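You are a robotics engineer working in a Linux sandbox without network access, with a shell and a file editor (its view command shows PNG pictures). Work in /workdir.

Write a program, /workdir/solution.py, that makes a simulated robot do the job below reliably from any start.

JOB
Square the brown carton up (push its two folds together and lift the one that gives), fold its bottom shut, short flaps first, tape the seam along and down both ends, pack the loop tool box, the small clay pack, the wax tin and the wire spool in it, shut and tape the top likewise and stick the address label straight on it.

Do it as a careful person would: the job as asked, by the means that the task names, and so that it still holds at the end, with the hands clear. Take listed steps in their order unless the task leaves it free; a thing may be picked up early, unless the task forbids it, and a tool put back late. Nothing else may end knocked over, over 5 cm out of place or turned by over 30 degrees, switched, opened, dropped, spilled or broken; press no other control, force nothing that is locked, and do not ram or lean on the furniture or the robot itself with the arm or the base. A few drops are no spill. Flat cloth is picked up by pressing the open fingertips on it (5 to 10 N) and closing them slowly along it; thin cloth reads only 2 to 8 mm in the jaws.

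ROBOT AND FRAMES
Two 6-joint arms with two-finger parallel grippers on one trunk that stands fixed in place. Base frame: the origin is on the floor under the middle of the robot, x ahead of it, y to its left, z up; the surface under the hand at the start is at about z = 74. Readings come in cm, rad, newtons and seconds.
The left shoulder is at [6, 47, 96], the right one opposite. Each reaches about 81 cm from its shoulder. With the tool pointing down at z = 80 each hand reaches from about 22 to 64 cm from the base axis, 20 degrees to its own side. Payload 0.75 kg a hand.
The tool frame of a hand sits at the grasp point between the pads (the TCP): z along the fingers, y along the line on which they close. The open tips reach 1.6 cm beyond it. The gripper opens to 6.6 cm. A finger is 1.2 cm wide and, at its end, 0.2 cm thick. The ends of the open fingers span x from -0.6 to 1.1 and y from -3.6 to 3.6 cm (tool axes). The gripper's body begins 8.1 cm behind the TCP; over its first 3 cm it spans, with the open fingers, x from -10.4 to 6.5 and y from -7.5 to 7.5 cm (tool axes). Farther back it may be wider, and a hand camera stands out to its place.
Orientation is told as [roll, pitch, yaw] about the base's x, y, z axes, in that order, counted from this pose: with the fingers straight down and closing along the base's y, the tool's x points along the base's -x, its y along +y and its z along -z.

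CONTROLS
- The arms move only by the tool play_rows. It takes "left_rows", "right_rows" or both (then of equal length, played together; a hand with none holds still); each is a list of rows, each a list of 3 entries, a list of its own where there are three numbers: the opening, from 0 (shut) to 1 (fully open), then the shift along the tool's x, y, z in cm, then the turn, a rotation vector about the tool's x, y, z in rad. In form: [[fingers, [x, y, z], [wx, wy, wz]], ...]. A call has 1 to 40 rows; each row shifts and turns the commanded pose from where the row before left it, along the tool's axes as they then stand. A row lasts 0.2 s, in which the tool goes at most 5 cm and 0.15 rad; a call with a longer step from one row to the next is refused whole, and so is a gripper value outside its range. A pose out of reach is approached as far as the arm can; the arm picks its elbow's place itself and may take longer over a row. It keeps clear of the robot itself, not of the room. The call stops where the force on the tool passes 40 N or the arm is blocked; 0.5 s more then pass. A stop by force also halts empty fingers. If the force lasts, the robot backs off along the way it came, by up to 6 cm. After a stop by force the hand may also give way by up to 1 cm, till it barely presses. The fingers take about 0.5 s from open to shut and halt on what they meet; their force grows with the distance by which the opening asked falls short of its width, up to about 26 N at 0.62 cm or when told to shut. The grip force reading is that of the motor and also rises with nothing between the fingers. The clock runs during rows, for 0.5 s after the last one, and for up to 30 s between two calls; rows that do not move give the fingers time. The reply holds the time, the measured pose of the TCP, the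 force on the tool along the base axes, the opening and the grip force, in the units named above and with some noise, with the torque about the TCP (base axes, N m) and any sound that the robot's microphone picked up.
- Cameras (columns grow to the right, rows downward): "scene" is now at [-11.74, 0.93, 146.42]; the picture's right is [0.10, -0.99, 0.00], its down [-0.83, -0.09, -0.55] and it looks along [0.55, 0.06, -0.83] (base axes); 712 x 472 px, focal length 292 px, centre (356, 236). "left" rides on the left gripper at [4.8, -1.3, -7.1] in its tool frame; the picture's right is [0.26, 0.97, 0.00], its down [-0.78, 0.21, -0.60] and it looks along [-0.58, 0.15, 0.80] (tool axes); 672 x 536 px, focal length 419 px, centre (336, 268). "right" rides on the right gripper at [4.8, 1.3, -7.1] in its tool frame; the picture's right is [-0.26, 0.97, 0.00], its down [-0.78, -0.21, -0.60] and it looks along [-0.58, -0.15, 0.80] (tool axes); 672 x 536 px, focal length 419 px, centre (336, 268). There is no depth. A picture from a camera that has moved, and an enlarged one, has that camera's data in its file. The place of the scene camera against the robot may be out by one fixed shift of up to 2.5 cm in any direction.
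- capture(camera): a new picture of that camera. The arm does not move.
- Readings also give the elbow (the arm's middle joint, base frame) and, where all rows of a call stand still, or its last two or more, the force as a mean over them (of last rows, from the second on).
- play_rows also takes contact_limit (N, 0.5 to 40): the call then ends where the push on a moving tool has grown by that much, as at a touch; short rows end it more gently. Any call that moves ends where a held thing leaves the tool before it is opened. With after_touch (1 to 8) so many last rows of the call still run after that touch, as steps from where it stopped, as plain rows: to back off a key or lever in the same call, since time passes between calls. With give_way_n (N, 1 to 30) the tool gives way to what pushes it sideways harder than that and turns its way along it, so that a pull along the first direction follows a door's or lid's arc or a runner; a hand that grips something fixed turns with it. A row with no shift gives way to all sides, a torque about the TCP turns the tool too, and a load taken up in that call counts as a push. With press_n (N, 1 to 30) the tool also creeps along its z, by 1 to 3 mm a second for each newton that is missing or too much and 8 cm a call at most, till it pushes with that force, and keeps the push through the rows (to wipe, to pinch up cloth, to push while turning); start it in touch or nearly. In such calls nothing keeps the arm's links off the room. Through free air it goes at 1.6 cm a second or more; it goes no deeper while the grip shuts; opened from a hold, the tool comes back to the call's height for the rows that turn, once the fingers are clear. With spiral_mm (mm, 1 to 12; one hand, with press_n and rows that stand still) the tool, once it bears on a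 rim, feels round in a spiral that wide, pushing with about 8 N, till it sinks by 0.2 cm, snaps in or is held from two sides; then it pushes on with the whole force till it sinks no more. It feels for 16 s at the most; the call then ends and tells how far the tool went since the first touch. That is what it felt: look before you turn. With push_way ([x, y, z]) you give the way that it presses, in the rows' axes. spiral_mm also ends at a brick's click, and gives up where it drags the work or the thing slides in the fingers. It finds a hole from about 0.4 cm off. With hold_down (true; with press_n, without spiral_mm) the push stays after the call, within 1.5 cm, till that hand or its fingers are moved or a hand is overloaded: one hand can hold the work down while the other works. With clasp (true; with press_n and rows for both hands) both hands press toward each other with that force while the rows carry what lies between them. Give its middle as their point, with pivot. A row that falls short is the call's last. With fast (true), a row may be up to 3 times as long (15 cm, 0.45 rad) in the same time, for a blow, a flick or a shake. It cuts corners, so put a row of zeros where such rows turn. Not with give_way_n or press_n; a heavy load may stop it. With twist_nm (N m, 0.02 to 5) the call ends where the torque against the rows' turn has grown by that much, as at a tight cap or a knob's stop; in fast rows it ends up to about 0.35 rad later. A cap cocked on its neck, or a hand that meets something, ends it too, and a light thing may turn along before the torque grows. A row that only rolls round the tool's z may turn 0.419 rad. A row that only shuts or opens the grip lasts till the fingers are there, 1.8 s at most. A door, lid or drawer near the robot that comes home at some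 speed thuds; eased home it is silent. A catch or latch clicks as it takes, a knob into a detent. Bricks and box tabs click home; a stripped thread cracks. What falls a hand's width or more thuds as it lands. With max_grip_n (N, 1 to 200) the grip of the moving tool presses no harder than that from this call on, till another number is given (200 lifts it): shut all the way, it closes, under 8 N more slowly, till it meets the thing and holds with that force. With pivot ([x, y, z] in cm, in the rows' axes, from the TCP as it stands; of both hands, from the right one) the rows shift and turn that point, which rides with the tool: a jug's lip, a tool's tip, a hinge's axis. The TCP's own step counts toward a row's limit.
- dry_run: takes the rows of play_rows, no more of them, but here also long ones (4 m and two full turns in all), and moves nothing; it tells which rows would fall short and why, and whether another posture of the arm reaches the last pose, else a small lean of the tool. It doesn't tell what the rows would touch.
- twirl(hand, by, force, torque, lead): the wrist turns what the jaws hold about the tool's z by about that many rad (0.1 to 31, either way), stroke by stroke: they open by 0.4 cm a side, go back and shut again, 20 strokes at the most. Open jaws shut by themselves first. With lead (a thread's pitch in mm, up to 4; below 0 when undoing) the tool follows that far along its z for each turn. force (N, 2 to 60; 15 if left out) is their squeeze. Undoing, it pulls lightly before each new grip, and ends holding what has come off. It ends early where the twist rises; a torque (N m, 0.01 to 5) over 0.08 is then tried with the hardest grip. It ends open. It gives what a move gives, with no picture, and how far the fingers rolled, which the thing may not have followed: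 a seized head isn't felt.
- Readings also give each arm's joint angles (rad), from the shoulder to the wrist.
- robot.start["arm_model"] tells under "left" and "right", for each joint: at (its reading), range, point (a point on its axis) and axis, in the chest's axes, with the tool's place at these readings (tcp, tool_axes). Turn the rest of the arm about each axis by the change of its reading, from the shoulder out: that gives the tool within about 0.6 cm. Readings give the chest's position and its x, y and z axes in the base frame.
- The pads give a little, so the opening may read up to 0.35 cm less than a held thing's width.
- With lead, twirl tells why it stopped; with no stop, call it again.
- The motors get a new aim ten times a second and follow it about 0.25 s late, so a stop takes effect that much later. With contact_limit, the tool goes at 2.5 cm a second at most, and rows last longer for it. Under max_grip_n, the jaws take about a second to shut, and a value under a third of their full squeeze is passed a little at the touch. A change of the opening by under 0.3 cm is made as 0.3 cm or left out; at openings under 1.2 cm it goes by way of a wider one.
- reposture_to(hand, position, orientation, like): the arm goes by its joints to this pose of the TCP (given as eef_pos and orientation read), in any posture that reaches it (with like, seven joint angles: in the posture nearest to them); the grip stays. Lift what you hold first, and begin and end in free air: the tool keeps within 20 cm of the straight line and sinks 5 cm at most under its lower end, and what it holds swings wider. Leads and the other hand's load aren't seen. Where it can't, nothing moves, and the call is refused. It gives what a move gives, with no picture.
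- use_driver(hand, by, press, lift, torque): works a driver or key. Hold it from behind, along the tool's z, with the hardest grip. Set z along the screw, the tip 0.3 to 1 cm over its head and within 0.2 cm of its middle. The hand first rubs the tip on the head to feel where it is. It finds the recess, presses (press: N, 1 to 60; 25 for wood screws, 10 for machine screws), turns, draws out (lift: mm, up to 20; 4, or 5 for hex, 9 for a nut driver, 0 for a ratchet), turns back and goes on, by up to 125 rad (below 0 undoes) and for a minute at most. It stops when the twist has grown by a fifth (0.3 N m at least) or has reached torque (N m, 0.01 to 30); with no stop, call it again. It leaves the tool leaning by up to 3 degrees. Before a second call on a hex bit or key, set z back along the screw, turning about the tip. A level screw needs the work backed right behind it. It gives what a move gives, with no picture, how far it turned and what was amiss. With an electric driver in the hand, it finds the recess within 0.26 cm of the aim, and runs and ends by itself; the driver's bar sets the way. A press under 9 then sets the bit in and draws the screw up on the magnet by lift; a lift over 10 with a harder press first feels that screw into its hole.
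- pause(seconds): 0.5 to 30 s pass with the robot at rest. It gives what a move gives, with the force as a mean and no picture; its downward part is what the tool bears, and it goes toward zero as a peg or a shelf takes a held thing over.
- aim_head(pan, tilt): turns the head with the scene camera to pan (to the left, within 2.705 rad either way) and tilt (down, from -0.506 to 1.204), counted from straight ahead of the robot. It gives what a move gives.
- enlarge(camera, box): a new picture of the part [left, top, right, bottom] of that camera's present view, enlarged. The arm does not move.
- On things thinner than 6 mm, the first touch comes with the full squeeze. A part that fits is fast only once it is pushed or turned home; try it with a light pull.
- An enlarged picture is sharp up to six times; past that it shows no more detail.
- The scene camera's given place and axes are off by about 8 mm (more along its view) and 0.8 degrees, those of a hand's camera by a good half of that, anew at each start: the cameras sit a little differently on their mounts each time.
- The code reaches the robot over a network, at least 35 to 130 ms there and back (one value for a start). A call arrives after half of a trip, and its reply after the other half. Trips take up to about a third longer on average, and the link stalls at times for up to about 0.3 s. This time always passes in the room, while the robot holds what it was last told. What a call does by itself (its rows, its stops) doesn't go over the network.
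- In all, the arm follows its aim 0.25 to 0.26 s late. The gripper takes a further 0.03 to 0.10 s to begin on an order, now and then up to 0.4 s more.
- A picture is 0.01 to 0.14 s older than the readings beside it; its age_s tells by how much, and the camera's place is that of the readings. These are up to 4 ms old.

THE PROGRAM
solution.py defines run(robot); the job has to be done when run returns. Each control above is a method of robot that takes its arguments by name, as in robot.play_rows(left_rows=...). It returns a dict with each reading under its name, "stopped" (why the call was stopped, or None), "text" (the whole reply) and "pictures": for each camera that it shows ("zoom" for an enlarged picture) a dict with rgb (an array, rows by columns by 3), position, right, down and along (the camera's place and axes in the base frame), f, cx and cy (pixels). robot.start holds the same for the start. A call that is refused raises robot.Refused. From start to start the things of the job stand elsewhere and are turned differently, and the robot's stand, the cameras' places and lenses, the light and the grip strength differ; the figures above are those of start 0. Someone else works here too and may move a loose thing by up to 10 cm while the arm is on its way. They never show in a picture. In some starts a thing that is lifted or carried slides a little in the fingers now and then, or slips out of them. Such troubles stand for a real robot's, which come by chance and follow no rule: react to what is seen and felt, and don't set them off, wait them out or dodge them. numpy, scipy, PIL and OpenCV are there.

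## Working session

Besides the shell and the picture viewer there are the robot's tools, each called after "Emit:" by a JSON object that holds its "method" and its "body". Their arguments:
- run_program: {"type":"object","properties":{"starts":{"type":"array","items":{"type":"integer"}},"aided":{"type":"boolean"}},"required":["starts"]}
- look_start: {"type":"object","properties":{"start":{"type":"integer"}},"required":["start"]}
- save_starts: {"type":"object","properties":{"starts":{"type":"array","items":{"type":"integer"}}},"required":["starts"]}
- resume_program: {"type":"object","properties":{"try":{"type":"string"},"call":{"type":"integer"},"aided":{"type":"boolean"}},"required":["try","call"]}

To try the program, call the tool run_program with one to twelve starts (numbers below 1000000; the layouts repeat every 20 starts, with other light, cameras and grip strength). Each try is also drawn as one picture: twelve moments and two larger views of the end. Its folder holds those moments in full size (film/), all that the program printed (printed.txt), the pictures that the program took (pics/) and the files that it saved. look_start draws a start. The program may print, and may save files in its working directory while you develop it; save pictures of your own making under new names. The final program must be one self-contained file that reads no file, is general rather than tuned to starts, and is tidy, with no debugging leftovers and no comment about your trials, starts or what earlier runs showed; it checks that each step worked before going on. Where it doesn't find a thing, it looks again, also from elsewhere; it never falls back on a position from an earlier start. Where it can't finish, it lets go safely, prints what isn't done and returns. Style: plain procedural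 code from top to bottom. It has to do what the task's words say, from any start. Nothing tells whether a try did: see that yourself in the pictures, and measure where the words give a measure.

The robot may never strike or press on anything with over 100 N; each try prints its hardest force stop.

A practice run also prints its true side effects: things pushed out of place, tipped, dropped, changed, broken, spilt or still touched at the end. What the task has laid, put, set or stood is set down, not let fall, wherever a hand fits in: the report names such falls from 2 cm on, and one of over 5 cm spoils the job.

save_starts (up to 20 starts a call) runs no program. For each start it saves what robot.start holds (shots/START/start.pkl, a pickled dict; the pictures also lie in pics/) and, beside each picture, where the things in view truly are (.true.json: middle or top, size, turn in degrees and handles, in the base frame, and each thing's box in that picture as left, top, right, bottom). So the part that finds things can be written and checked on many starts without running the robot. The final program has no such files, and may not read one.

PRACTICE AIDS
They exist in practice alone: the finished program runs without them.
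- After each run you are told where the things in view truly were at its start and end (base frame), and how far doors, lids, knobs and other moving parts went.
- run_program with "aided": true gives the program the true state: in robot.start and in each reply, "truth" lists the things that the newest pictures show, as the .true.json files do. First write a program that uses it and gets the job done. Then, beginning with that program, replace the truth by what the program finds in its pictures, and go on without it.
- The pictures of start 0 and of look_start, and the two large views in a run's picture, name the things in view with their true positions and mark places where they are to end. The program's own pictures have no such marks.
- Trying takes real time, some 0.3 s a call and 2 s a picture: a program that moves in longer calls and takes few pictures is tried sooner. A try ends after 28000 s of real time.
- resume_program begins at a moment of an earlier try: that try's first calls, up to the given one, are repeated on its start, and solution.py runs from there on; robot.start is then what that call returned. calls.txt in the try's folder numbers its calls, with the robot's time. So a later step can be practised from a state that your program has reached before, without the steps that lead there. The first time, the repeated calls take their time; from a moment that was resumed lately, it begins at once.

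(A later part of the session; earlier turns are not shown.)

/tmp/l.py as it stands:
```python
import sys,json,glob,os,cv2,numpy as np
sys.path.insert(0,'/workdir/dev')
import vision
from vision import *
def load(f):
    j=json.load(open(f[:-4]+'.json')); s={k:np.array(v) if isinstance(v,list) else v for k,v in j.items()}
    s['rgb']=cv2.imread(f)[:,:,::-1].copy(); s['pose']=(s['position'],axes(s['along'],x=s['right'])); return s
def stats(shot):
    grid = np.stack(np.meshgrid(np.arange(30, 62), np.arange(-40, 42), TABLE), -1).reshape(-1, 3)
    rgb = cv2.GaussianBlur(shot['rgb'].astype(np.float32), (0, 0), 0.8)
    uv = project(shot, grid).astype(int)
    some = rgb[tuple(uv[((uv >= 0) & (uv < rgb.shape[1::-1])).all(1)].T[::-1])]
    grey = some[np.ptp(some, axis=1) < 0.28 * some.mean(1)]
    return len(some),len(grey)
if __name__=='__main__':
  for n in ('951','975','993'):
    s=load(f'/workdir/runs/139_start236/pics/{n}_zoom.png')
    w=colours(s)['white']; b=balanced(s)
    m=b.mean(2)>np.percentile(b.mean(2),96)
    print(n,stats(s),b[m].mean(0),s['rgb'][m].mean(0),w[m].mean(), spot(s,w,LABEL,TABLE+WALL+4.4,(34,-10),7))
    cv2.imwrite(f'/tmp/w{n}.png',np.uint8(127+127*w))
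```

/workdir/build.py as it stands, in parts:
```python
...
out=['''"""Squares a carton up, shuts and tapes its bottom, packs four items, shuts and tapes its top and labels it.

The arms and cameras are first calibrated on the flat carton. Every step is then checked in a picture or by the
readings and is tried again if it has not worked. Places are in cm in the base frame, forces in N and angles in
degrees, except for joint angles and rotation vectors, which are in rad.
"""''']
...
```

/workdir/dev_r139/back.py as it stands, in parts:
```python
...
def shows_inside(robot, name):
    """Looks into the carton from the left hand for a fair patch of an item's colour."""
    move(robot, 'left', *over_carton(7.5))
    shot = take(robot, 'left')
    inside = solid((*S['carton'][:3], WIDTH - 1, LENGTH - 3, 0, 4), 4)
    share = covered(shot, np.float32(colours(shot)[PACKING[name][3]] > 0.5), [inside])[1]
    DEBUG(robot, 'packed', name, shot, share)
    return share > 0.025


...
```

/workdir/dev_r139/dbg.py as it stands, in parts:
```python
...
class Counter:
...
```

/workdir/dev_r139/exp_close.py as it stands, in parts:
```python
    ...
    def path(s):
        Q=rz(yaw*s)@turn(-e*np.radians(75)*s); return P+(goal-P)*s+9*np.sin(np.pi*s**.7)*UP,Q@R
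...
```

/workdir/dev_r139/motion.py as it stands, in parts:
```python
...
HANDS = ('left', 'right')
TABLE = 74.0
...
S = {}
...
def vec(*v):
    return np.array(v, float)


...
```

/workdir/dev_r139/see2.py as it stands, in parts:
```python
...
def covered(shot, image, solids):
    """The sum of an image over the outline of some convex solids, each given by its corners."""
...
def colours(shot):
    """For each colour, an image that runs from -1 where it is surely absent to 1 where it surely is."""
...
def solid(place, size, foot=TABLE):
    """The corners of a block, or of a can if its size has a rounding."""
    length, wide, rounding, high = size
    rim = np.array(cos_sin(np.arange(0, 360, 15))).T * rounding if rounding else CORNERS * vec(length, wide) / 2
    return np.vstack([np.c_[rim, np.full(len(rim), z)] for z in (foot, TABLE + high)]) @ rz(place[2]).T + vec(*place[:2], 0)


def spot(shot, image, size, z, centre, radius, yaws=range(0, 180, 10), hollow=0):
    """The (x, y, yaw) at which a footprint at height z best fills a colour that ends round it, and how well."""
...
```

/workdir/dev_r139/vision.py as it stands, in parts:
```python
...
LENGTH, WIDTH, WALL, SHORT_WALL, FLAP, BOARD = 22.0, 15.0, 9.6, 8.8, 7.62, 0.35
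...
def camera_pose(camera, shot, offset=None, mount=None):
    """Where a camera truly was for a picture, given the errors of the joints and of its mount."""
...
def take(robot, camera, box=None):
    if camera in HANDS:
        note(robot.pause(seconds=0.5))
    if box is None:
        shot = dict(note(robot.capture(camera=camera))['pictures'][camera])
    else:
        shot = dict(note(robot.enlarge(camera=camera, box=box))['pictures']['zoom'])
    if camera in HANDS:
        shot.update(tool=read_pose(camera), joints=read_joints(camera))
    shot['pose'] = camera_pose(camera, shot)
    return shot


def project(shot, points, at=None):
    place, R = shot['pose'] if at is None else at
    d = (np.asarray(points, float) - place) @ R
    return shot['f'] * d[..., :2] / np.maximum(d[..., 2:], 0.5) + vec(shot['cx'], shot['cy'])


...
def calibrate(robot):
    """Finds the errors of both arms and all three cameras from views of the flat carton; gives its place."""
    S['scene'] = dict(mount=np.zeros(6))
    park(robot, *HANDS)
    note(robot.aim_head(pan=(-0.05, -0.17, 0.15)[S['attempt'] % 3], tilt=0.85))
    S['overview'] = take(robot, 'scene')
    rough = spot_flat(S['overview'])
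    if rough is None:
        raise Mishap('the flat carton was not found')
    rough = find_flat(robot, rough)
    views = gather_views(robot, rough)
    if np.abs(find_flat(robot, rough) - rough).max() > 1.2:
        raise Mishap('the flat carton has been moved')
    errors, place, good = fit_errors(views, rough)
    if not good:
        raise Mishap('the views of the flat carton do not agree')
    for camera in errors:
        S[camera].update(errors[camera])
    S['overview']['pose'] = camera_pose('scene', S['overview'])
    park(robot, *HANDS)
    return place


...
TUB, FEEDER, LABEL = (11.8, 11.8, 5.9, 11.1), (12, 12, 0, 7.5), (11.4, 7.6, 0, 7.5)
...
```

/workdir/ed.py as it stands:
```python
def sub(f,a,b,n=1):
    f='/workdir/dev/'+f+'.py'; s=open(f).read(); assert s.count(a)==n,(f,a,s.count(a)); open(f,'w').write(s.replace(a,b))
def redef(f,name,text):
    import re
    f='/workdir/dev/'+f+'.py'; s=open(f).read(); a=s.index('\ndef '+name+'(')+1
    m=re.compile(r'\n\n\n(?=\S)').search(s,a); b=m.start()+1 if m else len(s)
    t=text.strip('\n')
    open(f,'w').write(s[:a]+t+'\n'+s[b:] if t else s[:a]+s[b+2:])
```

```bash
cd /workdir; cat > /tmp/e.py <<'E'
import sys; sys.path.insert(0,'/workdir')
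from ed import *
sub('vision',"    shot['pose'] = camera_pose(camera, shot)\n    return shot","    shot.update(camera=camera, pose=camera_pose(camera, shot))\n    return shot")
redef('vision','balanced','''
def table_pixels(shot):
    """The smoothed picture, and its colours at a grid of places on the table."""
    grid = np.stack(np.meshgrid(np.arange(30, 62), np.arange(-40, 42), TABLE), -1).reshape(-1, 3)
    rgb = cv2.GaussianBlur(shot['rgb'].astype(np.float32), (0, 0), 0.8)
    uv = project(shot, grid).astype(int)
    return rgb, rgb[tuple(uv[((uv >= 0) & (uv < rgb.shape[1::-1])).all(1)].T[::-1])]


def table_tint(shots):
    """The tint that the light and a camera give the grey table, which is cooler than the carton on it."""
    some = np.vstack([table_pixels(shot)[1] for shot in shots])
    lit = some[some.mean(1) > 25]
    tints = lit / lit.mean(1, keepdims=True)
    warmth = tints[:, 0] - tints[:, 2]
    return np.median(tints[warmth < np.percentile(warmth, 15) + 0.2], axis=0)


def balanced(shot):
    """The picture in units of the grey table's colour."""
    rgb, some = table_pixels(shot)
    grey = some[np.ptp(some / S[shot['camera']]['tint'], axis=1) < 0.2 * some.mean(1)]
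    if len(grey) < 20:
        return rgb / 90
    level = grey.mean(1)
    return rgb / np.median(grey[np.abs(level / np.percentile(level, 72, method='nearest') - 1.05) < 0.2], axis=0)
''')
sub('vision',"        S[camera].update(errors[camera])\n","        S[camera].update(errors[camera], tint=table_tint([shot for name, shot in views if name == camera]))\n")
E
python3 /tmp/e.py; cat > /tmp/l4.py <<'E'
exec(open('/tmp/l.py').read().split("if __name__")[0])
import pickle
from multiprocessing import Pool
def ref(some,t,lim):
    grey = some[np.ptp(some/t, axis=1) < lim * some.mean(1)]
    if len(grey)<20: return np.full(3,90.)
    level = grey.mean(1)
    return np.median(grey[np.abs(level / np.percentile(level, 72, method='nearest') - 1.05) < 0.2], axis=0)
def tints(r):
    fs=sorted([f for f in os.listdir(r+'/pics') if f.endswith('.png')],key=lambda f:int(f.split('_')[0]))
    sc=[f for f in fs if 'scene' in f]; n=lambda f:int(f.split('_')[0])
    cal=[f for f in fs if n(sc[-2])<n(f)<n(sc[-1])]
    k=min(i for i,f in enumerate(cal) if 'left' in f)
    t={'scene':table_tint([load(r+'/pics/'+cal[k-1])])}
    for h in HANDS: t[h]=table_tint([load(r+'/pics/'+f) for f in cal if h in f])
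    return t,[f for f in fs if n(f)>=n(sc[-1])]
def one(r):
    t,fs=tints(r); out=[]
    lev=ref(table_pixels(load(r+'/pics/'+fs[0]))[1],t['scene'],.2).mean()
    for f in fs:
        cam='left' if 'left' in f else 'right' if 'right' in f else 'scene'
        some=table_pixels(load(r+'/pics/'+f))[1]
        out.append((r,f,lev,ref(some,1,.28),ref(some,t[cam],.2),t[cam]))
    print(r[-12:],*[f'{v[0]-v[2]:.2f}' for v in t.values()],end=' | ',flush=True)
    return out
if __name__=='__main__':
    rs=sorted(glob.glob('/workdir/runs/13[489]_start*'))
    with Pool(2) as p: res=sum(p.map(one,rs),[])
    pickle.dump(res,open('/tmp/ref.pkl','wb')); print()
    for kind in ('zoom','left','right'):
        sel=[x for x in res if kind in x[1]]
        for j in (3,4):
            q=np.array([x[j].mean()/x[2] for x in sel]); print(kind,len(sel),j,np.percentile(q,[0,.2,1,10,50,90,99,99.8,100]).round(2),'fallback',sum((x[j]==90).all() for x in sel))
        d=np.array([np.abs(np.log(x[4]/x[3])).max() for x in sel]); print('   diff',np.percentile(d,[50,90,99]).round(3),(d>.15).sum())
        from collections import Counter
        print(Counter(x[0][-3:] for x,e in zip(sel,d) if e>.15))
E
python3 /tmp/l4.py
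```

```text
134_start120 0.04 -0.09 0.05 | 134_start125 0.01 -0.05 0.01 | 134_start121 0.14 0.16 0.20 | 134_start126 0.13 0.09 0.10 | 134_start122 0.09 0.03 0.00 | 134_start127 0.27 0.26 0.24 | 134_start123 0.04 0.11 0.11 | 134_start128 0.07 0.09 0.06 | 134_start124 0.09 0.20 0.19 | 134_start129 0.02 0.03 -0.03 | 134_start130 0.07 0.11 0.04 | 138_start135 0.16 0.17 0.14 | 134_start131 0.02 -0.04 -0.03 | 138_start136 0.06 0.11 0.15 | 138_start132 0.08 0.08 0.12 | 138_start137 0.19 0.16 0.16 | 138_start133 0.19 0.02 0.18 | 138_start138 0.09 0.02 0.11 | 138_start134 0.08 0.03 0.10 | 138_start139 0.07 0.06 0.03 | 138_start200 0.24 0.26 0.22 | 139_start221 -0.11 -0.10 -0.06 | 138_start202 0.05 0.02 0.07 | 139_start223 0.06 0.03 0.06 | 138_start208 0.18 0.17 0.17 | 139_start225 0.21 0.26 0.17 | 138_start211 0.04 0.11 0.04 | 139_start226 0.13 0.04 0.06 | 139_start220 0.15 0.05 0.14 | 139_start228 -0.09 0.00 -0.04 | 139_start230 0.06 0.06 0.10 | 139_start239 0.08 0.07 0.09 | 139_start234 0.20 0.17 0.20 | 139_start236 0.34 0.24 0.15 | 139_start237 -0.04 -0.01 -0.02 | 139_start238 -0.08 0.00 -0.08 | 
zoom 2376 3 [0.48 0.49 0.73 0.87 1.08 1.22 2.82 2.83 2.88] fallback 10
zoom 2376 4 [0.68 0.69 0.73 0.87 1.07 1.2  1.24 1.34 1.62] fallback 5
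   diff [1.000e-03 1.300e-02 1.255e+00] 105
Counter({'236': 101, '221': 2, '127': 1, '208': 1})
left 691 3 [0.45 0.48 0.55 0.76 1.11 1.59 3.71 5.6  5.61] fallback 15
left 691 4 [0.48 0.5  0.55 0.74 1.1  1.65 3.72 5.6  5.61] fallback 4
   diff [0.004 0.148 0.823] 69
Counter({'236': 11, '127': 8, '208': 6, '200': 4, '211': 4, '225': 4, '124': 3, '136': 3, '234': 3, '126': 2, '129': 2, '131': 2, '135': 2, '138': 2, '202': 2, '228': 2, '121': 1, '122': 1, '133': 1, '134': 1, '137': 1, '220': 1, '221': 1, '223': 1, '226': 1})
right 676 3 [0.16 0.17 0.27 0.57 1.17 1.59 2.   2.19 2.32] fallback 80
right 676 4 [0.18 0.23 0.3  0.53 1.16 1.59 2.   2.2  2.33] fallback 79
   diff [0.003 0.071 0.765] 52
Counter({'208': 5, '129': 4, '121': 3, '124': 3, '133': 3, '137': 3, '220': 3, '228': 3, '127': 2, '200': 2, '202': 2, '211': 2, '221': 2, '226': 2, '236': 2, '238': 2, '128': 1, '130': 1, '132': 1, '138': 1, '139': 1, '223': 1, '230': 1, '234': 1, '237': 1})
```

```bash
cd /workdir; cat > /tmp/l5.py <<'E'
import pickle,cv2,numpy as np
res=pickle.load(open('/tmp/ref.pkl','rb'))
for kind,out in (('left','a'),('right','b')):
    sel=[x for x in res if (kind in x[1] or (kind=='right' and 'zoom' in x[1] and '236' not in x[0])) and np.abs(np.log(x[4]/x[3])).max()>.15]
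    ims=[]
    for x in sel:
        im=cv2.resize(cv2.imread(x[0]+'/pics/'+x[1]),(168,134),interpolation=cv2.INTER_AREA)
        cv2.putText(im,f'{x[0][-3:]} {x[1][:-4]}',(1,10),0,.38,(0,255,255),1)
        cv2.putText(im,f'{x[3].mean()/x[2]:.2f}>{x[4].mean()/x[2]:.2f}',(1,128),0,.45,(255,255,0),1); ims.append(im)
    while len(ims)%10: ims.append(0*ims[0])
    cv2.imwrite(f'v/{out}.png',np.vstack([np.hstack(ims[i:i+10]) for i in range(0,len(ims),10)]))
E
python3 /tmp/l5.py; sed -n 92,125p dev/front.py; sed -n 655,675p dev/job.py
```

```text
    """Brings the left hand over an item, following it if it has been moved; gives its place and the style of the grasp."""
    for _ in range(4):
        merit, known, style = best_grasp(name, item_place(name), styles)
        DEBUG(robot, 'grasp', name, known, merit, style)
        if merit < 0:
            break
        p, R = over_item(*in_hand(known, *style))
        S['left']['grip'] = item_opening(name)
        swing(robot, 'left', p + 7 * UP, R)
        move(robot, 'left', p)
        if not find_item(take(robot, 'left'), name, known, 12):
            look_for_item(robot, name)
        elif np.linalg.norm((item_place(name) - known)[:2]) < 1.5:
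            place = item_place(name)
            place[2] = known[2] + (0 if ITEMS[name][0][2] else (place[2] - known[2] + 90) % 180 - 90)
            return place, style
    raise Mishap(f'the {name} lies where it cannot be gripped')


def pick(robot, name, styles):
    place, style = S['grasp'] = sight_item(robot, name, styles)
    p, R = in_hand(place, *style)
    move(robot, 'left', p + 10 * UP, R)
    move(robot, 'left', p + 4.5 * UP)
    settle(robot, 'left')
    shot = take(robot, 'left')
    there = covered(shot, item_colour(shot, name), [solid(S['things'][name], ITEMS[name][2])])[1]
    DEBUG(robot, 'item', name + ' there', there, shot)
    if there < 0.05:
        raise Mishap(f'the {name} has been moved')
    move(robot, 'left', p, step=0.7)
    settle(robot, 'left', within=0.25, times=1)
    hold('left', name, 2)
    grip(robot, 'left', 0, 7, max_grip_n=12)
    """Looks for tape along the seam from the head, and on the left and the right wall from the hands."""
    c, u, w = look_at_carton(robot, NEAR, FAR)
    seen = [shows_tape(close_up(robot, c, 15), c + np.outer(np.linspace(-10, 10, 9), u) + 0.2 * UP, w)]
    for hand in HANDS:
        out = SIDE[hand] * u
        S[hand]['grip'] = 1
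        swing(robot, hand, c + 21 * out + 6 * UP, leaning(out, 25, out))
        shot = take(robot, hand)
        seen.append(shows_tape(shot, c + SEAM / 2 * out - np.outer((1.2, 3, 5), UP), w))
        park(robot, hand)
    return seen


def tape_seam(robot):
    """Runs the gun over the carton, each time a little to another side; done when the tape is seen all the way."""
    taped = taped_parts(robot) if S['attempt'] else [False] * 3
    if all(taped):
        S['carton'][NEAR:] = 90
        return True
    if not any(tidy_gun(robot) for _ in range(4)):
        return False
```

View /workdir/v/a.png

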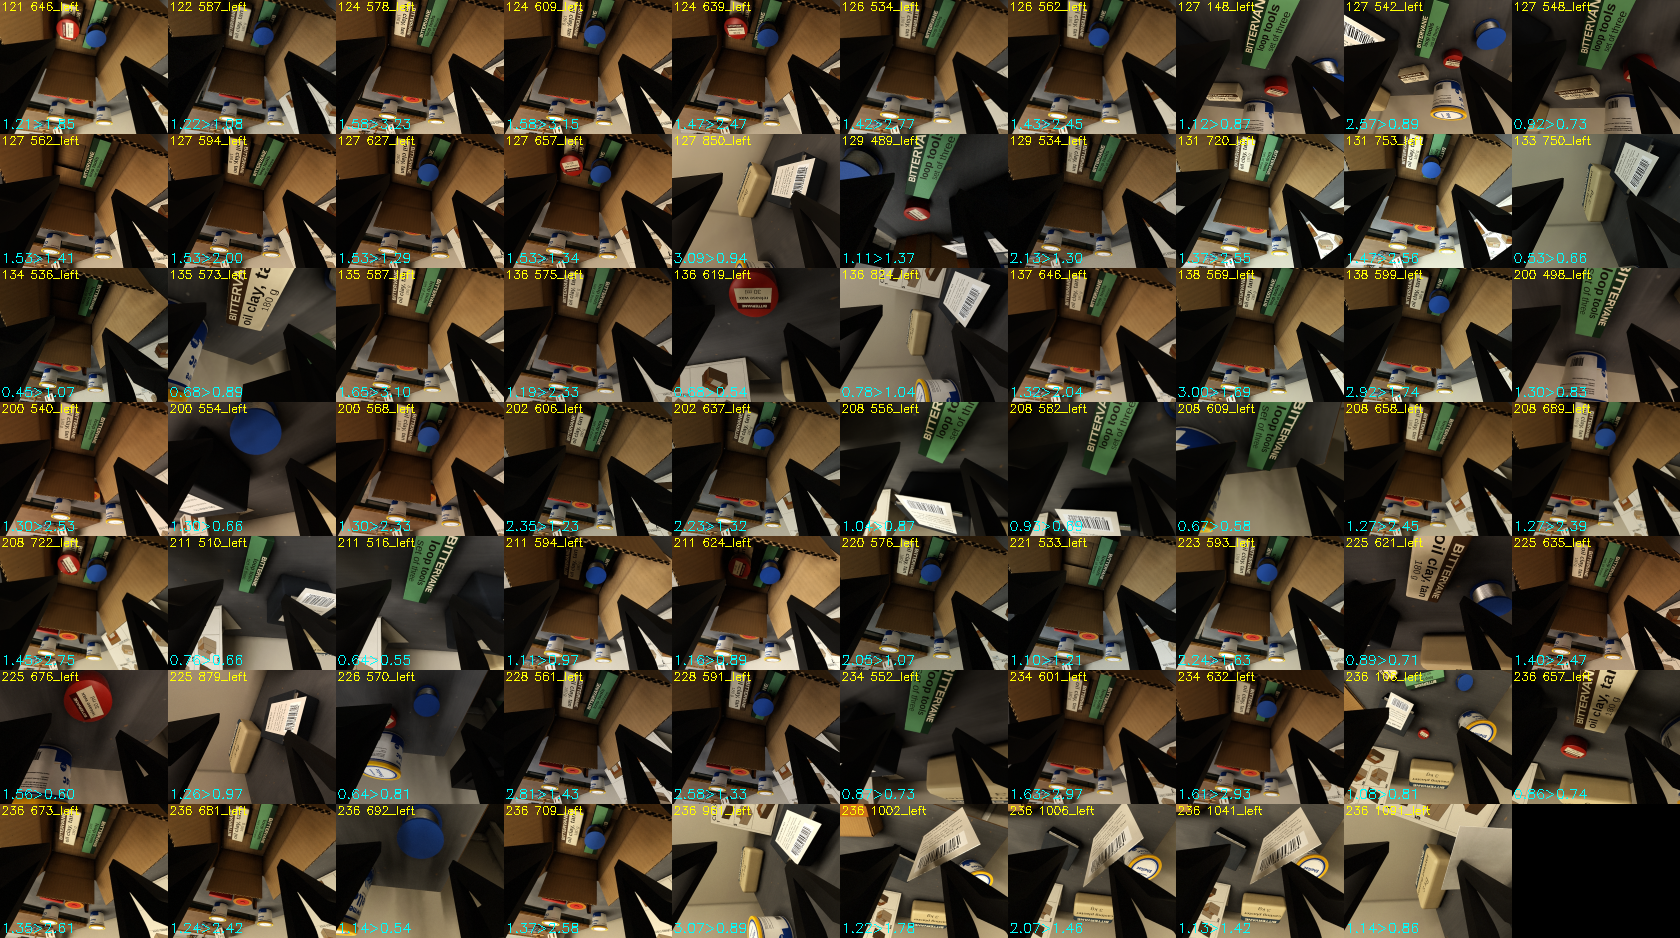

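```bash
cd /workdir; cat > /tmp/l6.py <<'E'
exec(open('/tmp/l.py').read().split("if __name__")[0])
import pickle
res=pickle.load(open('/tmp/ref.pkl','rb'))
from collections import defaultdict
rows=defaultdict(list)
for x in res:
    if 'left' not in x[1]: continue
    j=json.load(open(x[0]+'/pics/'+x[1][:-4]+'.json')); p=np.array(j['position']); a=np.array(j['along'])
    if not(28<p[0]<40 and -8<p[1]<5 and p[2]<106 and a[1]<-.2): continue
    s=load(x[0]+'/pics/'+x[1]); rgb=table_pixels(s)[0]
    # carton place from the camera place
    rows[x[0]].append((x,s,rgb,p,a))
print(len(rows),[len(v) for v in rows.values()]); print(np.mean([v[0][3] for v in rows.values()],axis=0),np.std([v[0][3] for v in rows.values()],axis=0))
out=[]
for r,v in rows.items():
    for k,(x,s,rgb,p,a) in enumerate(v):
        u=np.r_[-a[:2]/np.linalg.norm(a[:2]),0]
        line=[]
        cen=p[:2]-(np.mean([w[0][3] for w in rows.values()],axis=0)[:2]-vec(33.8,-10.4))
        for ref in (x[3],x[4],90*x[5],1.3*x[2]*x[5]):
            vision.balanced=lambda shot:rgb/ref; s.pop('colours',None)
            line.append([covered(s,np.float32(colours(s)[c]>.5),[solid((*cen,13.5,14,19,0,4),4)])[1] for c in ('green','pale','blue','red')])
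        out.append((r[-3:],k,len(v),np.array(line)))
np.set_printoptions(precision=3,suppress=True,linewidth=200)
four=[o for o in out if o[2]==4]; print(len(four)//4,'runs with four looks')
for i,c in enumerate(('green','pale','blue','red')):
    for j,n in enumerate(('old','new','90*tint','lev*tint')):
        now=sorted(o[3][j,i] for o in four if o[1]==i); before=sorted(o[3][j,i] for o in four if o[1]<i)
        print(c,n,'present lowest',np.array(now[:4]),'absent highest',np.array(before[-3:]))
E
python3 /tmp/l6.py
```

```text
0 []
nan nan
0 runs with four looks
green old present lowest [] absent highest []
green new present lowest [] absent highest []
green 90*tint present lowest [] absent highest []
green lev*tint present lowest [] absent highest []
pale old present lowest [] absent highest []
pale new present lowest [] absent highest []
pale 90*tint present lowest [] absent highest []
pale lev*tint present lowest [] absent highest []
blue old present lowest [] absent highest []
blue new present lowest [] absent highest []
blue 90*tint present lowest [] absent highest []
blue lev*tint present lowest [] absent highest []
red old present lowest [] absent highest []
red new present lowest [] absent highest []
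red 90*tint present lowest [] absent highest []
red lev*tint present lowest [] absent highest []
numpy/_core/fromnumeric.py:3860: RuntimeWarning: Mean of empty slice.
  return _methods._mean(a, axis=axis, dtype=dtype,
numpy/_core/_methods.py:144: RuntimeWarning: invalid value encountered in scalar divide
  ret = ret.dtype.type(ret / rcount)
numpy/_core/_methods.py:222: RuntimeWarning: Degrees of freedom <= 0 for slice
  ret = _var(a, axis=axis, dtype=dtype, out=out, ddof=ddof,
numpy/_core/_methods.py:180: RuntimeWarning: invalid value encountered in divide
  arrmean = um.true_divide(arrmean, div, out=arrmean,
numpy/_core/_methods.py:214: RuntimeWarning: invalid value encountered in scalar divide
  ret = ret.dtype.type(ret / rcount)
```

```bash
cd /workdir; cat runs/139_start236/pics/709_left.json; echo; cat runs/139_start228/pics/561_left.json; echo; cat runs/134_start124/pics/639_left.json; ls runs/138_start134 runs/138_start134/s 2>/dev/null | grep -i "packed\|log" | head
```

```text
{"position": [28.76, 6.6, 101.81], "right": [0.8757, 0.4821, -0.0274], "down": [0.3337, -0.5629, 0.7562], "along": [0.3492, -0.6713, -0.6538], "f": 419.3, "cx": 336.0, "cy": 268.0, "age_s": 0.032}
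{"position": [28.85, 5.87, 101.99], "right": [0.8807, 0.473, -0.0259], "down": [0.3104, -0.5347, 0.786], "along": [0.358, -0.7002, -0.6178], "f": 419.3, "cx": 336.0, "cy": 268.0, "age_s": 0.034}
{"position": [28.71, 5.95, 101.12], "right": [0.8931, 0.4498, 0.0137], "down": [0.2697, -0.5594, 0.7838], "along": [0.3602, -0.6963, -0.6208], "f": 419.3, "cx": 336.0, "cy": 268.0, "age_s": 0.047}log.txt
0483_packed.pkl
0483_packed.png
0510_packed.pkl
0510_packed.png
0542_packed.pkl
0542_packed.png
0571_packed.pkl
0571_packed.png
```

```bash
cd /workdir; sed -i 's/if not(28<p\[0\]<40 and -8<p\[1\]<5 and p\[2\]<106 and a\[1\]<-.2): continue/if not(np.linalg.norm(p-vec(29,6,101.5))<5 and a@vec(.35,-.69,-.63)>.97): continue/' /tmp/l6.py; python3 /tmp/l6.py
```

```text
35 [4, 4, 4, 4, 4, 4, 4, 4, 4, 4, 4, 4, 4, 4, 4, 4, 4, 4, 4, 4, 4, 4, 4, 4, 4, 4, 4, 4, 4, 4, 4, 6, 4, 4, 4]
[ 29.24114286   6.21457143 101.71257143] [1.26083141 0.54550811 0.27894027]
34 runs with four looks
green old present lowest [0.125 0.127 0.134 0.139] absent highest []
green new present lowest [0.125 0.127 0.13  0.139] absent highest []
green 90*tint present lowest [0.125 0.127 0.127 0.138] absent highest []
green lev*tint present lowest [0.125 0.127 0.129 0.136] absent highest []
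pale old present lowest [0.014 0.024 0.134 0.134] absent highest [0.024 0.025 0.025]
pale new present lowest [0.014 0.024 0.134 0.134] absent highest [0.024 0.025 0.025]
pale 90*tint present lowest [0.014 0.019 0.134 0.134] absent highest [0.024 0.025 0.025]
pale lev*tint present lowest [0.014 0.019 0.134 0.134] absent highest [0.024 0.025 0.025]
blue old present lowest [0.06  0.06  0.072 0.072] absent highest [0. 0. 0.]
blue new present lowest [0.054 0.06  0.067 0.071] absent highest [0. 0. 0.]
blue 90*tint present lowest [0.058 0.059 0.074 0.079] absent highest [0. 0. 0.]
blue lev*tint present lowest [0.059 0.061 0.074 0.081] absent highest [0. 0. 0.]
red old present lowest [0.062 0.064 0.065 0.067] absent highest [0.001 0.001 0.076]
red new present lowest [0.062 0.062 0.064 0.064] absent highest [0.    0.001 0.001]
red 90*tint present lowest [0.063 0.064 0.066 0.067] absent highest [0. 0. 0.]
red lev*tint present lowest [0.062 0.063 0.066 0.068] absent highest [0.    0.001 0.001]
```

```bash
cd /workdir; python3 - <<'E'
import sys; sys.path.insert(0,'/workdir')
from ed import *
sub('back',"return share > 0.025","return share > 0.035")
E
cat > /tmp/l7.py <<'E'
exec(open('/tmp/l4.py').read().split("def one(r)")[0])
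for r in sorted(glob.glob('/workdir/runs/13[489]_start*')):
    t,fs=tints(r)
    for c in t: S[c]=dict(tint=t[c])
    zs=[f for f in fs if 'zoom' in f][-14:] if '236' not in r else ['947_zoom.png','950_zoom.png','975_zoom.png','993_zoom.png']
    out=[]
    for f in zs:
        s=load(r+'/pics/'+f); s['camera']='scene'
        if np.linalg.norm(project(s,vec(34,-10.4,86))-vec(*s['rgb'].shape[1::-1])/2)>60 or s['f']<950: continue
        out.append(max(spot(s,colours(s)['white'],LABEL,TABLE+WALL+.4+h,(34,-10.4),7)[0] for h in (0,4)))
    print(r[-3:],' '.join(f'{m:.2f}' for m in out))
E
python3 /tmp/l7.py; grep -n "" runs/139_start237/calls.txt | awk '$0~/stop|block/' | head
```

```text
120 
121 0.12 0.13 0.13 0.13 0.13 0.13 0.77 0.96 0.96 0.96 0.96 0.95
122 0.01 0.01 0.00 0.00 0.00 0.00 0.79 0.94 0.95 0.94 0.94 0.93
123 0.04 0.05 0.04 0.04 0.04 0.04 0.85 0.97 0.98 0.97 0.97 0.96
124 0.08 0.08 0.85 0.98 0.98 0.98
125 0.10 0.12 0.11 0.11 0.11 0.11 0.80 0.98 0.98 0.98 0.97 0.97
126 0.11 0.10 0.10 0.11 0.10 0.82 0.96 0.97 0.96 0.97 0.97
127 0.12 0.14 0.12 0.12 0.12 0.12 0.77 0.94 0.94 0.94 0.95 0.94
128 0.11 0.12 0.11 0.11 0.11 0.11 0.83 0.96 0.97 0.96 0.97 0.96
129 0.03 0.00 0.00 0.00 0.01 0.00 0.82 0.96 0.96 0.96 0.97 0.96
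130 0.06 0.07 0.06 0.06 0.06 0.06 0.84 0.98 0.98 0.98 0.98 0.98
131 0.01 0.01 0.00 0.00 0.00 0.00 0.94 0.94 0.94 0.94 0.94
132 0.13 0.15 0.13 0.13 0.13 0.13 0.80 0.95 0.95 0.94 0.95 0.95
133 0.02 0.03 0.02 0.02 0.02 0.02 0.86 0.98 0.98 0.98 0.98 0.98
134 0.04 0.04 0.04 0.04 0.04 0.04 0.85 0.97 0.98 0.97 0.97 0.97
135 0.09 0.10 0.85 0.98 0.99 0.98
136 0.11 0.09 0.12 0.12 0.12 0.12 0.82 0.96 0.97 0.96 0.97 0.96
137 0.10 0.10 0.11 0.81 0.97 0.97 0.97 0.98 0.97
138 0.09 0.09 0.77 0.95 0.95 0.95
139 0.07 0.07 0.83 0.98 0.98 0.99 0.98
200 0.13 0.14 0.13 0.12 0.13 0.12 0.85 0.96 0.96 0.96 0.97 0.96
202 0.06 0.07 0.06 0.06 0.06 0.06 0.82 0.97 0.97 0.97 0.97 0.97
208 0.16 0.16 0.16 0.16 0.16 0.16 0.79 0.96 0.97 0.96 0.97 0.96
211 0.06 0.00 0.00 0.00 0.00 0.00 0.95 0.96 0.95 0.96 0.95
220 0.09 0.10 0.10 0.10 0.10 0.10 0.84 0.97 0.97 0.97 0.97 0.97
221 0.14 0.78 0.96 0.96 0.95
223 0.11 0.13 0.12 0.12 0.12 0.12 0.78 0.93 0.94 0.93 0.94 0.93
225 0.03 0.03 0.84 0.98 0.98 0.98
226 0.14 0.17 0.15 0.15 0.80 0.96 0.96
228 0.05 0.05 0.05 0.05 0.05 0.05 0.81 0.97 0.98 0.97 0.98 0.97
230 0.04 0.05 0.03 0.03 0.04 0.03 0.81 0.96 0.96 0.96 0.97 0.96
234 0.11 0.11 0.81 0.96 0.96 0.96
236 0.15 0.84
237 0.08 0.08 0.80 0.96 0.96 0.96
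238 0.12 0.12 0.78 0.97 0.97 0.97
239 0.08 0.09 0.08 0.08 0.08 0.08 0.83 0.97 0.97 0.97 0.97 0.96
```

View /workdir/runs/139_start237/film.png

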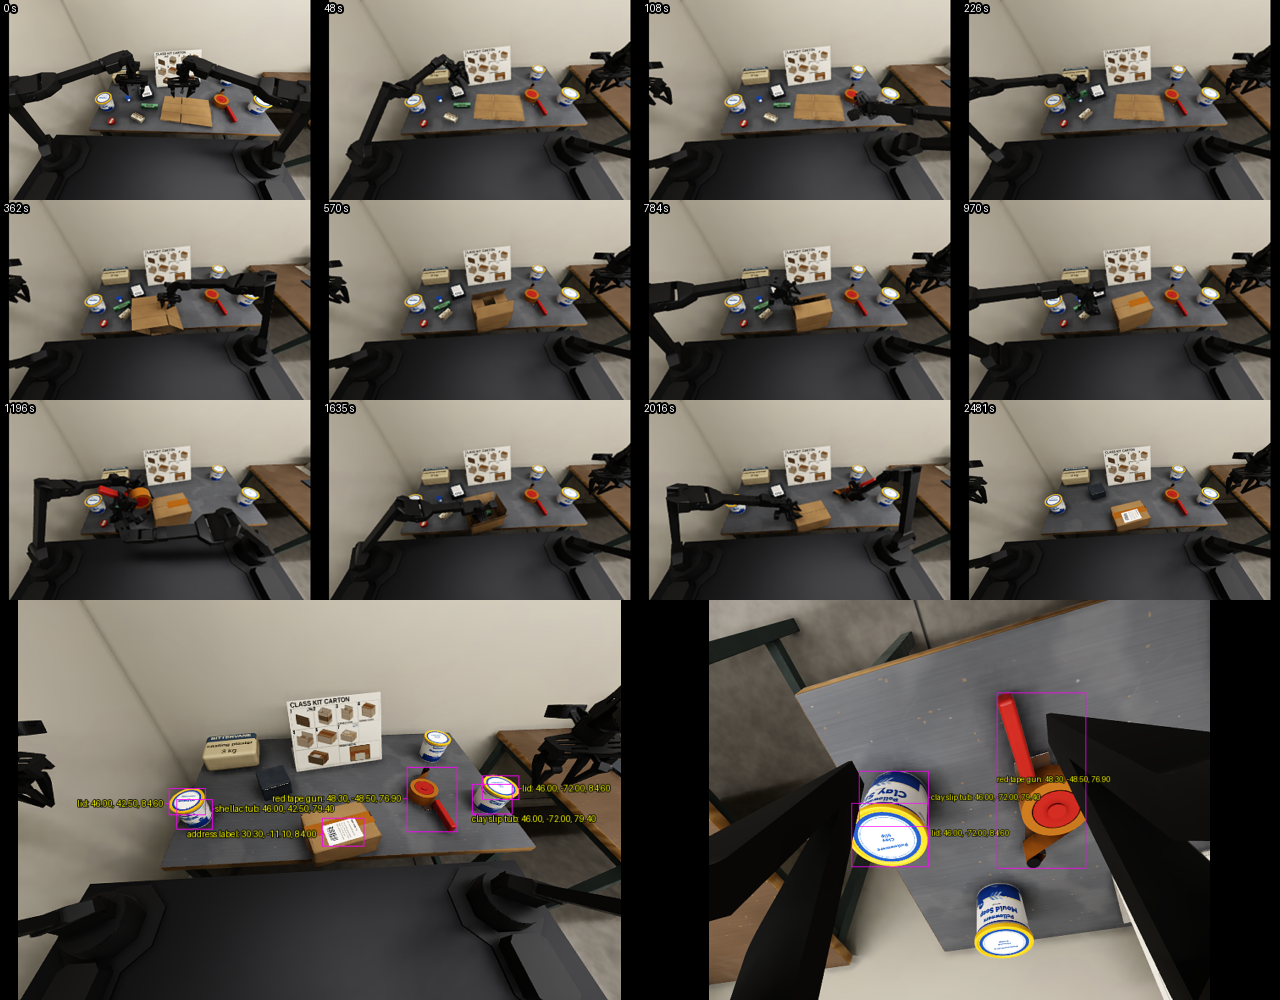

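```bash
cd /workdir; sed -n 345,698p dev/job.py
```

```text
def gun_facing(yaw, pitch, lean):
    c, s = cos_sin(lean)
    return rz(yaw) @ ry(pitch) @ axes([1, 0, 0], x=[0, s, c])


def gun_rising(place, slid=0):
    """The way from the gun lying on its side to the gun held upright; the table bears it till it stands on its nose."""
    path = [gun_pose(place)]
    handle, yaw = path[0][0], place[2]
    for turned, pitch, lean, dx, dy in through([(-90, 90, -90, 0, 0), (-63, 50, -75, 4, -1), (-40, 20, -42, 9, -1)], 10):
        R = gun_facing(yaw + turned, pitch, lean)
        z, p = R[2], handle + rz(yaw - 5) @ vec(dx, dy, 0)
        flat = vec(z[0], z[1], 0) / (np.hypot(z[0], z[1]) + 0.02)
        p[2] = TABLE + 0.2 - min((c - r * flat - 2.7 * np.sign(z[2]) * UP) @ z for c, r in ((ROLLER - 1.5 * UP, 1.9), (ROLL, 5.4)))
        path.append((p, R))
    return [(p + slid * R[:, 0], R @ SLANT) for p, R in path + [(path[-1][0] + vec(-3, 0, 14), gun_facing(-25, 5, -15))]]


def sight_gun(robot):
    """Brings the right hand over the gun, following it if it has been moved."""
    for _ in range(4):
        known, S['right']['grip'] = S['gun'], 0.8
        swing(robot, 'right', placed(vec(-15.9, -2.6, 17.3), known), rz(known[2]) @ DOWN)
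        if not find_gun([take(robot, 'right')], known, 12, [(0, 0)], known[2] + np.arange(-36, 37, 12)):
            break
        if np.linalg.norm((S['gun'] - known)[:2]) < 1.5:
            return
    raise Mishap('the tape gun is not where it was')


def look_for_gun(robot):
    """Seeks the gun from the head and, since one view may deceive, from the right hand high above it."""
    park(robot, *HANDS)
    head, S['right']['grip'] = close_up(robot, vec(50, -46, TABLE + 3), 31), 1
    for x, y, _ in (spot_roll(head, (50, -46), 22), (58, -28, 0), (42, -40, 0), (45, -62, 0)):
        swing(robot, 'right', vec(np.clip(x - 14, 26, 42), y, 112), ry(8) @ DOWN)
        above = take(robot, 'right')
        park(robot, 'right')
        if find_gun([above, head], (x, y), 15):
            return
    raise Mishap('the tape gun was not found')


def lifting_gun(along, facing, lean):
    """The way down to a point of the gun's handle, and from there up till the gun hangs by it."""
    p, R = gun_pose(S['gun'], *S['gun stance'])
    x = np.cross(UP, -R[:, 2] if S['gun stance'][1] == 90 else R[:, 1])
    point, gripping = p + R @ vec(along, 0, -0.5), leaning(x, lean, facing * x)
    point[2] = max(point[2], TABLE + 2.3)
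    out = (point - SHOULDER['right'])[:2]
    top = vec(*(SHOULDER['right'][:2] + unit(out) * np.clip(np.linalg.norm(out), 28, 46)), TABLE + 25 + along)
    return [(point + 18 * UP, gripping), (point, gripping), (point + 8 * UP, gripping), (top, axes(-UP, x=facing * x))]


def laying_gun(along, facing, turned):
    """The way on which the hanging gun is lowered onto its plate, and from there clear of it.

    Taken on edge, it is lowered onto its roll and tipped over till it will settle on its plate."""
    def lowered(raised, rolled, up, back=0):
        p, R = gun_pose(beyond(place, 0, rolled / 12), raised, rolled)
        tool = turn(np.radians(rolled - start) * x) @ leaning(x, raised / 2, facing * x)
        return p + R @ vec(along, 0, -0.5) + up * UP - back * tool[:, 2], tool

    place, start = S['gun home'] + turned * UP, S['gun stance'][1] % 180
    x = -rz(place[2])[:, 0]
    keys = [(80, start, 5), (80, start, 1), *[(raised, start, 0) for raised in (65, 50, 35, 18, 0)]]
    keys += [*[(0, rolled, 0) for rolled in (78, 65, 50, 35)], (0, 35, 1.5, 4)] if start else [(0, 0, 0, 14)]
    return [lowered(*key) for key in keys]


def lay_gun(robot):
    hanging, *down, clear = S['laying']
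    shift(robot, 'right', max(0, hanging[0][2] - S['right']['aim'][0][2]) * UP)
    swing(robot, 'right', *hanging)
    DEBUG(robot, 'gunfilm')
    for point in down:
        move(robot, 'right', *point, step=1)
        DEBUG(robot, 'lay', 'right')
    hold('right', None)
    grip(robot, 'right', 0.8, 4)
    move(robot, 'right', *clear, step=1)
    shift(robot, 'right', 8 * UP)


def replace_gun(robot):
    """Lifts the gun by its handle, so that it swings down and hangs, and lays it in its place; or first drags it within reach."""
    def merit(along, facing, lean, turned):
        lifting, laying = lifting_gun(along, facing, lean), laying_gun(along, facing, turned)
        worst = min(path_merit('right', lifting, 'handle'), path_merit('right', laying, 'roll', 'handle'))
        return worst - 0.01 * abs(lean) - 0.015 * abs(turned) + 0.06 * along

    choices = product((6, 2.5), (1, -1), (-30, -15, 0, 15, 30), (-35, -15, 0, 15, 35))
    along, facing, lean, turned = max(choices, key=lambda choice: merit(*choice))
    DEBUG(robot, 'note', 'replace', along, facing, lean, turned, merit(along, facing, lean, turned))
    if merit(along, facing, lean, turned) < -0.7:
        return drag(robot, 'right', 'roll', (S['gun home'] - S['gun']) * vec(1, 1, 0) + 6 * rz(S['gun'][2])[:, 0])
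    (_, (p, R), *up), S['laying'] = lifting_gun(along, facing, lean), laying_gun(along, facing, turned)
    approach(robot, 'right', p + 4 * UP, R, 0.8, 14 * UP)
    move(robot, 'right', p, step=1)
    hold('right', "gun's handle", 1.5)
    grip(robot, 'right', 0, 4)
    DEBUG(robot, 'gripped', 'right')
    for point in up:
        move(robot, 'right', *point, step=1)
    lay_gun(robot)


def tidy_gun(robot):
    """Sets the gun right if it has fallen or lies astray; done when it lies ready to be taken."""
    look_for_gun(robot)
    off = S['gun'] - S['gun home']
    ready = S['gun stance'] == (0, 0) and np.hypot(*off[:2]) < 4 and abs((off[2] + 180) % 360 - 180) < 20
    if not ready:
        replace_gun(robot)
    return ready


def take_gun(robot):
    sight_gun(robot)
    (p, R), *path, upright = gun_rising(S['gun'])
    approach(robot, 'right', p + 4 * UP, R, 0.8, 8 * UP)
    move(robot, 'right', p, step=1)
    hold('right', 'tape gun', 1.6)
    S.update(slant=ry(8), slid=0)
    grip(robot, 'right', 0, 4)
    if width('right') > 2.9:
        hold('right', None)
        raise Mishap('the tape gun is not held by its handle')
    play(robot, {'right': path})
    S['right'].update(load=GUN_LOAD, contact=S['slant'].T @ ROLLER)
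    move(robot, 'right', *upright)


def lift_gun(robot, box):
    """Raises the gun and takes it back over the carton, where the left arm is not in its way."""
    along, _, height = roller_place(box, 0)
    keys = [(SEAM + 4.2, -4, 22), (SEAM + 5.2, 1, 10), (SEAM + 4.2, 7, 0)] if along > SEAM - 3 and height < 0 else [(along, 7.5, 0)]
    for key in (keys + [(0, 8, 0), (-8, 7, -8)]) * int(along > -6):
        move(robot, 'right', *roller_pose(box, *key)[:2], step=1.5)


def return_gun(robot):
    move(robot, 'right', *gun_rising(S['gun home'], S['slid'])[-1])
    sense_gun(robot, 9)
    *path, _ = gun_rising(S['gun home'], S['slid'])
    move(robot, 'right', *path[-1])
    S['right'].update(load=None, contact=TIP)
    play(robot, {'right': path[::-1]})
    hold('right', None)
    grip(robot, 'right', 0.8, 3)
    shift(robot, 'right', 12 * UP)


def roller_pose(box, along, height, lean, ahead=0, down=0, twist=0):
    """The pose that puts the roller's axis at a place measured from the seam's right end, and its push ahead and down.

    Twist is the angle by which the hand is turned ahead of the gun, whose handle levers the jaws open under load
    and swings a little away from the robot."""
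    c, u, w = box
    R, roller = axes(w, x=np.array(cos_sin(lean)) @ [UP, u]), S['slant'] @ S['right']['contact']
    point = c + (along - SEAM / 2) * u + (height + 0.2) * UP - abs(twist) / 30 * w
    return point - R @ roller, R @ rz(twist) @ S['slant'], 0, ahead * u - down * UP


def sense_gun(robot, limit=4):
    """Sees how the gun has swung and slid in the jaws. The hand makes up for only a part of the swing, to keep within reach."""
    seen = handle_in_hand(take(robot, 'right'))
    if seen is not None:
        DEBUG(robot, 'note', 'slant', *seen, width('right') * 100)
        slant, off = np.clip(seen[0], -5, 15), np.clip(seen[1] - HANDLE_END, (-5, 0, -0.8), (2.5, 0, 0.8))
        S.update(slant=ry(np.clip(8, slant, slant + 5)), slid=-off[0])
        S['right']['contact'] = ry(-slant) @ (ROLLER + off)
    if abs(S['slid']) > limit:
        raise Mishap('the tape gun has slid in the jaws')


def pried():
    return np.clip(35 * (width('right') - 2.21), 0, 22)


def roller_place(box, twist):
    """Where the roller is: along the seam, beside it and above it."""
    (c, u, w), (p, R) = box, pose('right')
    roller = p + R @ S['slant'].T @ rz(-twist) @ S['slant'] @ S['right']['contact']
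    return np.array([u, w, UP]) @ (roller - c) + vec(SEAM / 2, 0, -0.2)


def roll_on(robot, box, keys, count=5):
    """Leads the roller from key to key, offset by what the soft arm has been straying; tells whether tape unrolled to the last."""
    drift = S['drift'] @ [box[1], box[2], UP]
    play(robot, {'right': [(p + drift, *more) for p, *more in (roller_pose(box, *key) for key in through(keys, count))]})
    return re.findall(r'\b(rip|snap)\b', S['read']['text'])[-1:] == ['rip']


def steer(robot, box, keys):
    """Leads the roller through the air, taking up its straying at each key."""
    for a, b in zip(keys, keys[1:]):
        roll_on(robot, box, [a, b])
        S['drift'] = np.clip(S['drift'] + 0.7 * (vec(b[0], 0, b[1]) - roller_place(box, 0)), -2.5, 2.5)
    DEBUG(robot, 'tape', vec(*b))


def roll(robot, box, start, end):
    """Rolls the pressed gun along the seam in short pieces that are steered by the readings; a piece that lays no tape is done again."""
    stops = np.linspace(start, end, 1 + int(np.ceil((end - start) / 2.5)))
    for piece in zip(stops, stops[1:]):
        for k, aside in enumerate(ASIDE):
            keys = [(along, 1.1 - 0.3 * k, 7, 0, 13, pried()) for along in piece]
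            if k:
                roll_on(robot, moved(box, aside), keys[::-1])
            laid = roll_on(robot, moved(box, aside), keys)
            error = vec(piece[1], aside) - roller_place(box, pried())[:2]
            S['drift'][:2] = np.clip(S['drift'][:2] + 0.6 * error, -1.5, 1.5)
            if error[0] > 3.5:
                raise Mishap('the roller has snagged')
            if laid:
                break
    DEBUG(robot, 'tape', vec(end, 1.25, 7))


def hold_seam(robot, box):
    """Holds both long flaps down with the open left hand, one finger on each."""
    c, u, _ = box
    R = leaning(ABEAM, 45, -ABEAM)
    path = [at(c + 6 * u + (5.3 * cos + 0.6) * UP, R, min(1, (HALF_WIDTH - 5.3 * sin - 0.2) / 3.3))
            for cos, sin in map(cos_sin, np.linspace(40, 90, 10))]
    approach(robot, 'left', *path[0], 3 * UP)
    play(robot, {'left': [(*point, -k * 0.8 * UP) for k, point in enumerate(path)]})
    press(robot, 'left', -HOLD * UP)
    if pose('left')[0][2] > path[-1][0][2] + 1.2:
        raise Mishap('the long flaps do not go down')


def hold_far_flap(robot, box):
    """Bears on the carton with the left hand, beside the seam."""
    c, u, w = box
    side = np.array(cos_sin(55)) @ [w, u]
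    approach(robot, 'left', *at(c + 6.2 * w + 9.2 * u + 1.9 * UP, leaning(side, 64, side)), 0.25, 7 * UP + 3 * u)
    shift(robot, 'left', -1.0 * UP, step=0.5)
    press(robot, 'left', -12 * UP)


def lift_left_hand(robot, way):
    press(robot, 'left', 0 * UP)
    shift(robot, 'left', 8.5 * UP + way)


def bring_roller(robot, box, key, limit):
    """Takes the roller to a place in free air, and makes up for how the gun sits in the jaws."""
    move(robot, 'right', *roller_pose(box, *key)[:2])
    sense_gun(robot, limit)
    move(robot, 'right', *roller_pose(box, *key)[:2])
    settle(robot, 'right')
    S['drift'], S['right']['trim'] = np.zeros(3), np.zeros(6)


def tape_right_wall(robot, box):
    """Lays tape up the right wall, from below its place, and leaves the wall at the top; tries to either side till tape comes."""
    for k, aside in enumerate(ASIDE):
        wall, twist = moved(box, aside), 14 + S['attempt'] + k
        if k:
            move(robot, 'right', *roller_pose(wall, -4.2, 4.2, -25)[:2])
        bring_roller(robot, wall, (-3.2, -5, -32), 1.7 + 0.4 * k)
        steer(robot, wall, [(-3.2, -5, -32), (-2.25, -4.7, -32), (-1.55, -4.7, -32)])
        S['drift'][0] = 0
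        laid = roll_on(robot, wall, [(-1.55, -4.7, -32, 0, 0, 0), (-1.25, -5, -32, 6, 0, 0.8 * twist),
                                     *[(-1.25, height, -32, 6, 0, twist) for height in (-4.6, -2.3, 0)],
                                     (-1.25, 4.2, -32, 3, 0, 0.8 * twist)], 4)
        DEBUG(robot, 'tape', 'wall')
        S['drift'][2] = 0
        roll_on(robot, wall, [(-1.25, 4.2, -32, 3, 0, 0.8 * twist), (0, 4.2, -32, 0, 0, pried() / 2), (2.5, 4.2, -12, 0, 0, 0)])
        if laid:
            return


def set_roller_down(robot, box):
    """Sets the roller on the start of the seam; gives the box at the height at which the right hand feels it."""
    move(robot, 'right', *roller_pose(box, 2.5, 4.2, 7)[:2], step=1)
    sense_gun(robot)
    roll_on(robot, box, [(2.5, 4.2, 7, 0, 0, 0), (2, 3, 7, 0, 0, pried()), (2, 1.25, 7, 0, 13, pried())])
    DEBUG(robot, 'tape', 'down')
    for _ in range(2):
        box = moved(box, 0, np.clip(roller_place(box, pried())[2] - 1.2, -1, 0.7))
        roll_on(robot, box, [(2, 1.1, 7, 0, 13, pried())] * 2, 2)
    return box


def tape_left_wall(robot, box):
    """Takes the tape round the left edge through the air, lays it down the wall and tips the gun back onto its blade."""
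    wall, low, lean, S['drift'][0] = SEAM + 1.25, -5.5 - 0.2 * S['attempt'], 55, 0
    roll_on(robot, box, [(SEAM - 0.5, 1.1, 7, 0, 13), (SEAM + 0.3, 2.3, 18, 0, 0)])
    sense_gun(robot)
    roll_on(robot, box, [(SEAM + 0.3, 2.3, 18), (SEAM + 1.5, 1.6, 36)])
    steer(robot, box, [(SEAM + 1.5, 1.6, 36), (wall + 0.9, 0.3, 47), (wall + 0.7, -1.3, lean - 2), (wall + 0.5, -1.7, lean)])
    press(robot, 'left', -HOLD * UP, 3)
    for k, aside in enumerate(ASIDE):
        side, twist = moved(box, -aside), -17 - S['attempt'] - k
        keys = [(wall + 0.5, -1.7, lean, 0, 0, 0), (wall, -1.4, lean, -5, 0, 0.8 * twist), (wall, -3.2, lean, -5, 0, twist),
                (wall, low, lean, -5, 0, twist)]
        if k:
            roll_on(robot, side, [keys[-1], (wall + 1.5, low, lean, 0, 0, 0), (wall + 1.5, -1.2, lean, 0, 0, 0), keys[0]])
        laid = roll_on(robot, side, keys)
        DEBUG(robot, 'tape', 'wall')
        if laid:
            break
    roll_on(robot, side, [keys[-1], (wall + 0.1, low, lean - 6, -3, 0, 0.7 * twist), (wall + 0.3, low + 0.2, 32, -2, 0, -8)], 8)
    DEBUG(robot, 'tape', 'cut')


def taped_parts(robot):
    """Looks for tape along the seam from the head, and on the left and the right wall from the hands."""
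    c, u, w = look_at_carton(robot, NEAR, FAR)
    seen = [shows_tape(close_up(robot, c, 15), c + np.outer(np.linspace(-10, 10, 9), u) + 0.2 * UP, w)]
    for hand in HANDS:
        out = SIDE[hand] * u
        S[hand]['grip'] = 1
        swing(robot, hand, c + 21 * out + 6 * UP, leaning(out, 25, out))
        shot = take(robot, hand)
        seen.append(shows_tape(shot, c + SEAM / 2 * out - np.outer((1.2, 3, 5), UP), w))
        park(robot, hand)
    return seen


def tape_seam(robot):
    """Runs the gun over the carton, each time a little to another side; done when the tape is seen all the way."""
    taped = taped_parts(robot) if S['attempt'] else [False] * 3
    if all(taped):
        S['carton'][NEAR:] = 90
        return True
    if not any(tidy_gun(robot) for _ in range(4)):
        return False
    hold_seam(robot, bring_to_station(robot, NEAR, FAR))
    S['carton'][NEAR:] = 90
    box = _, u, w = check_carton(robot)
    track = moved(box, ASIDE[S['attempt'] % 3] / 2)
    take_gun(robot)
    if taped[2]:
        bring_roller(robot, track, (-3.2, 4.2, -20), 1.7)
    else:
        tape_right_wall(robot, track)
    track = set_roller_down(robot, track)
    roll(robot, track, 2, 9)
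    lift_left_hand(robot, 5 * u)
    hold_far_flap(robot, box)
    roll(robot, track, 9, SEAM - 0.5)
    tape_left_wall(robot, track)
    lift_gun(robot, track)
    lift_left_hand(robot, w)
    park(robot, 'left')
    return_gun(robot)
    return False


def DEBUG(robot, *a, **k): pass
```

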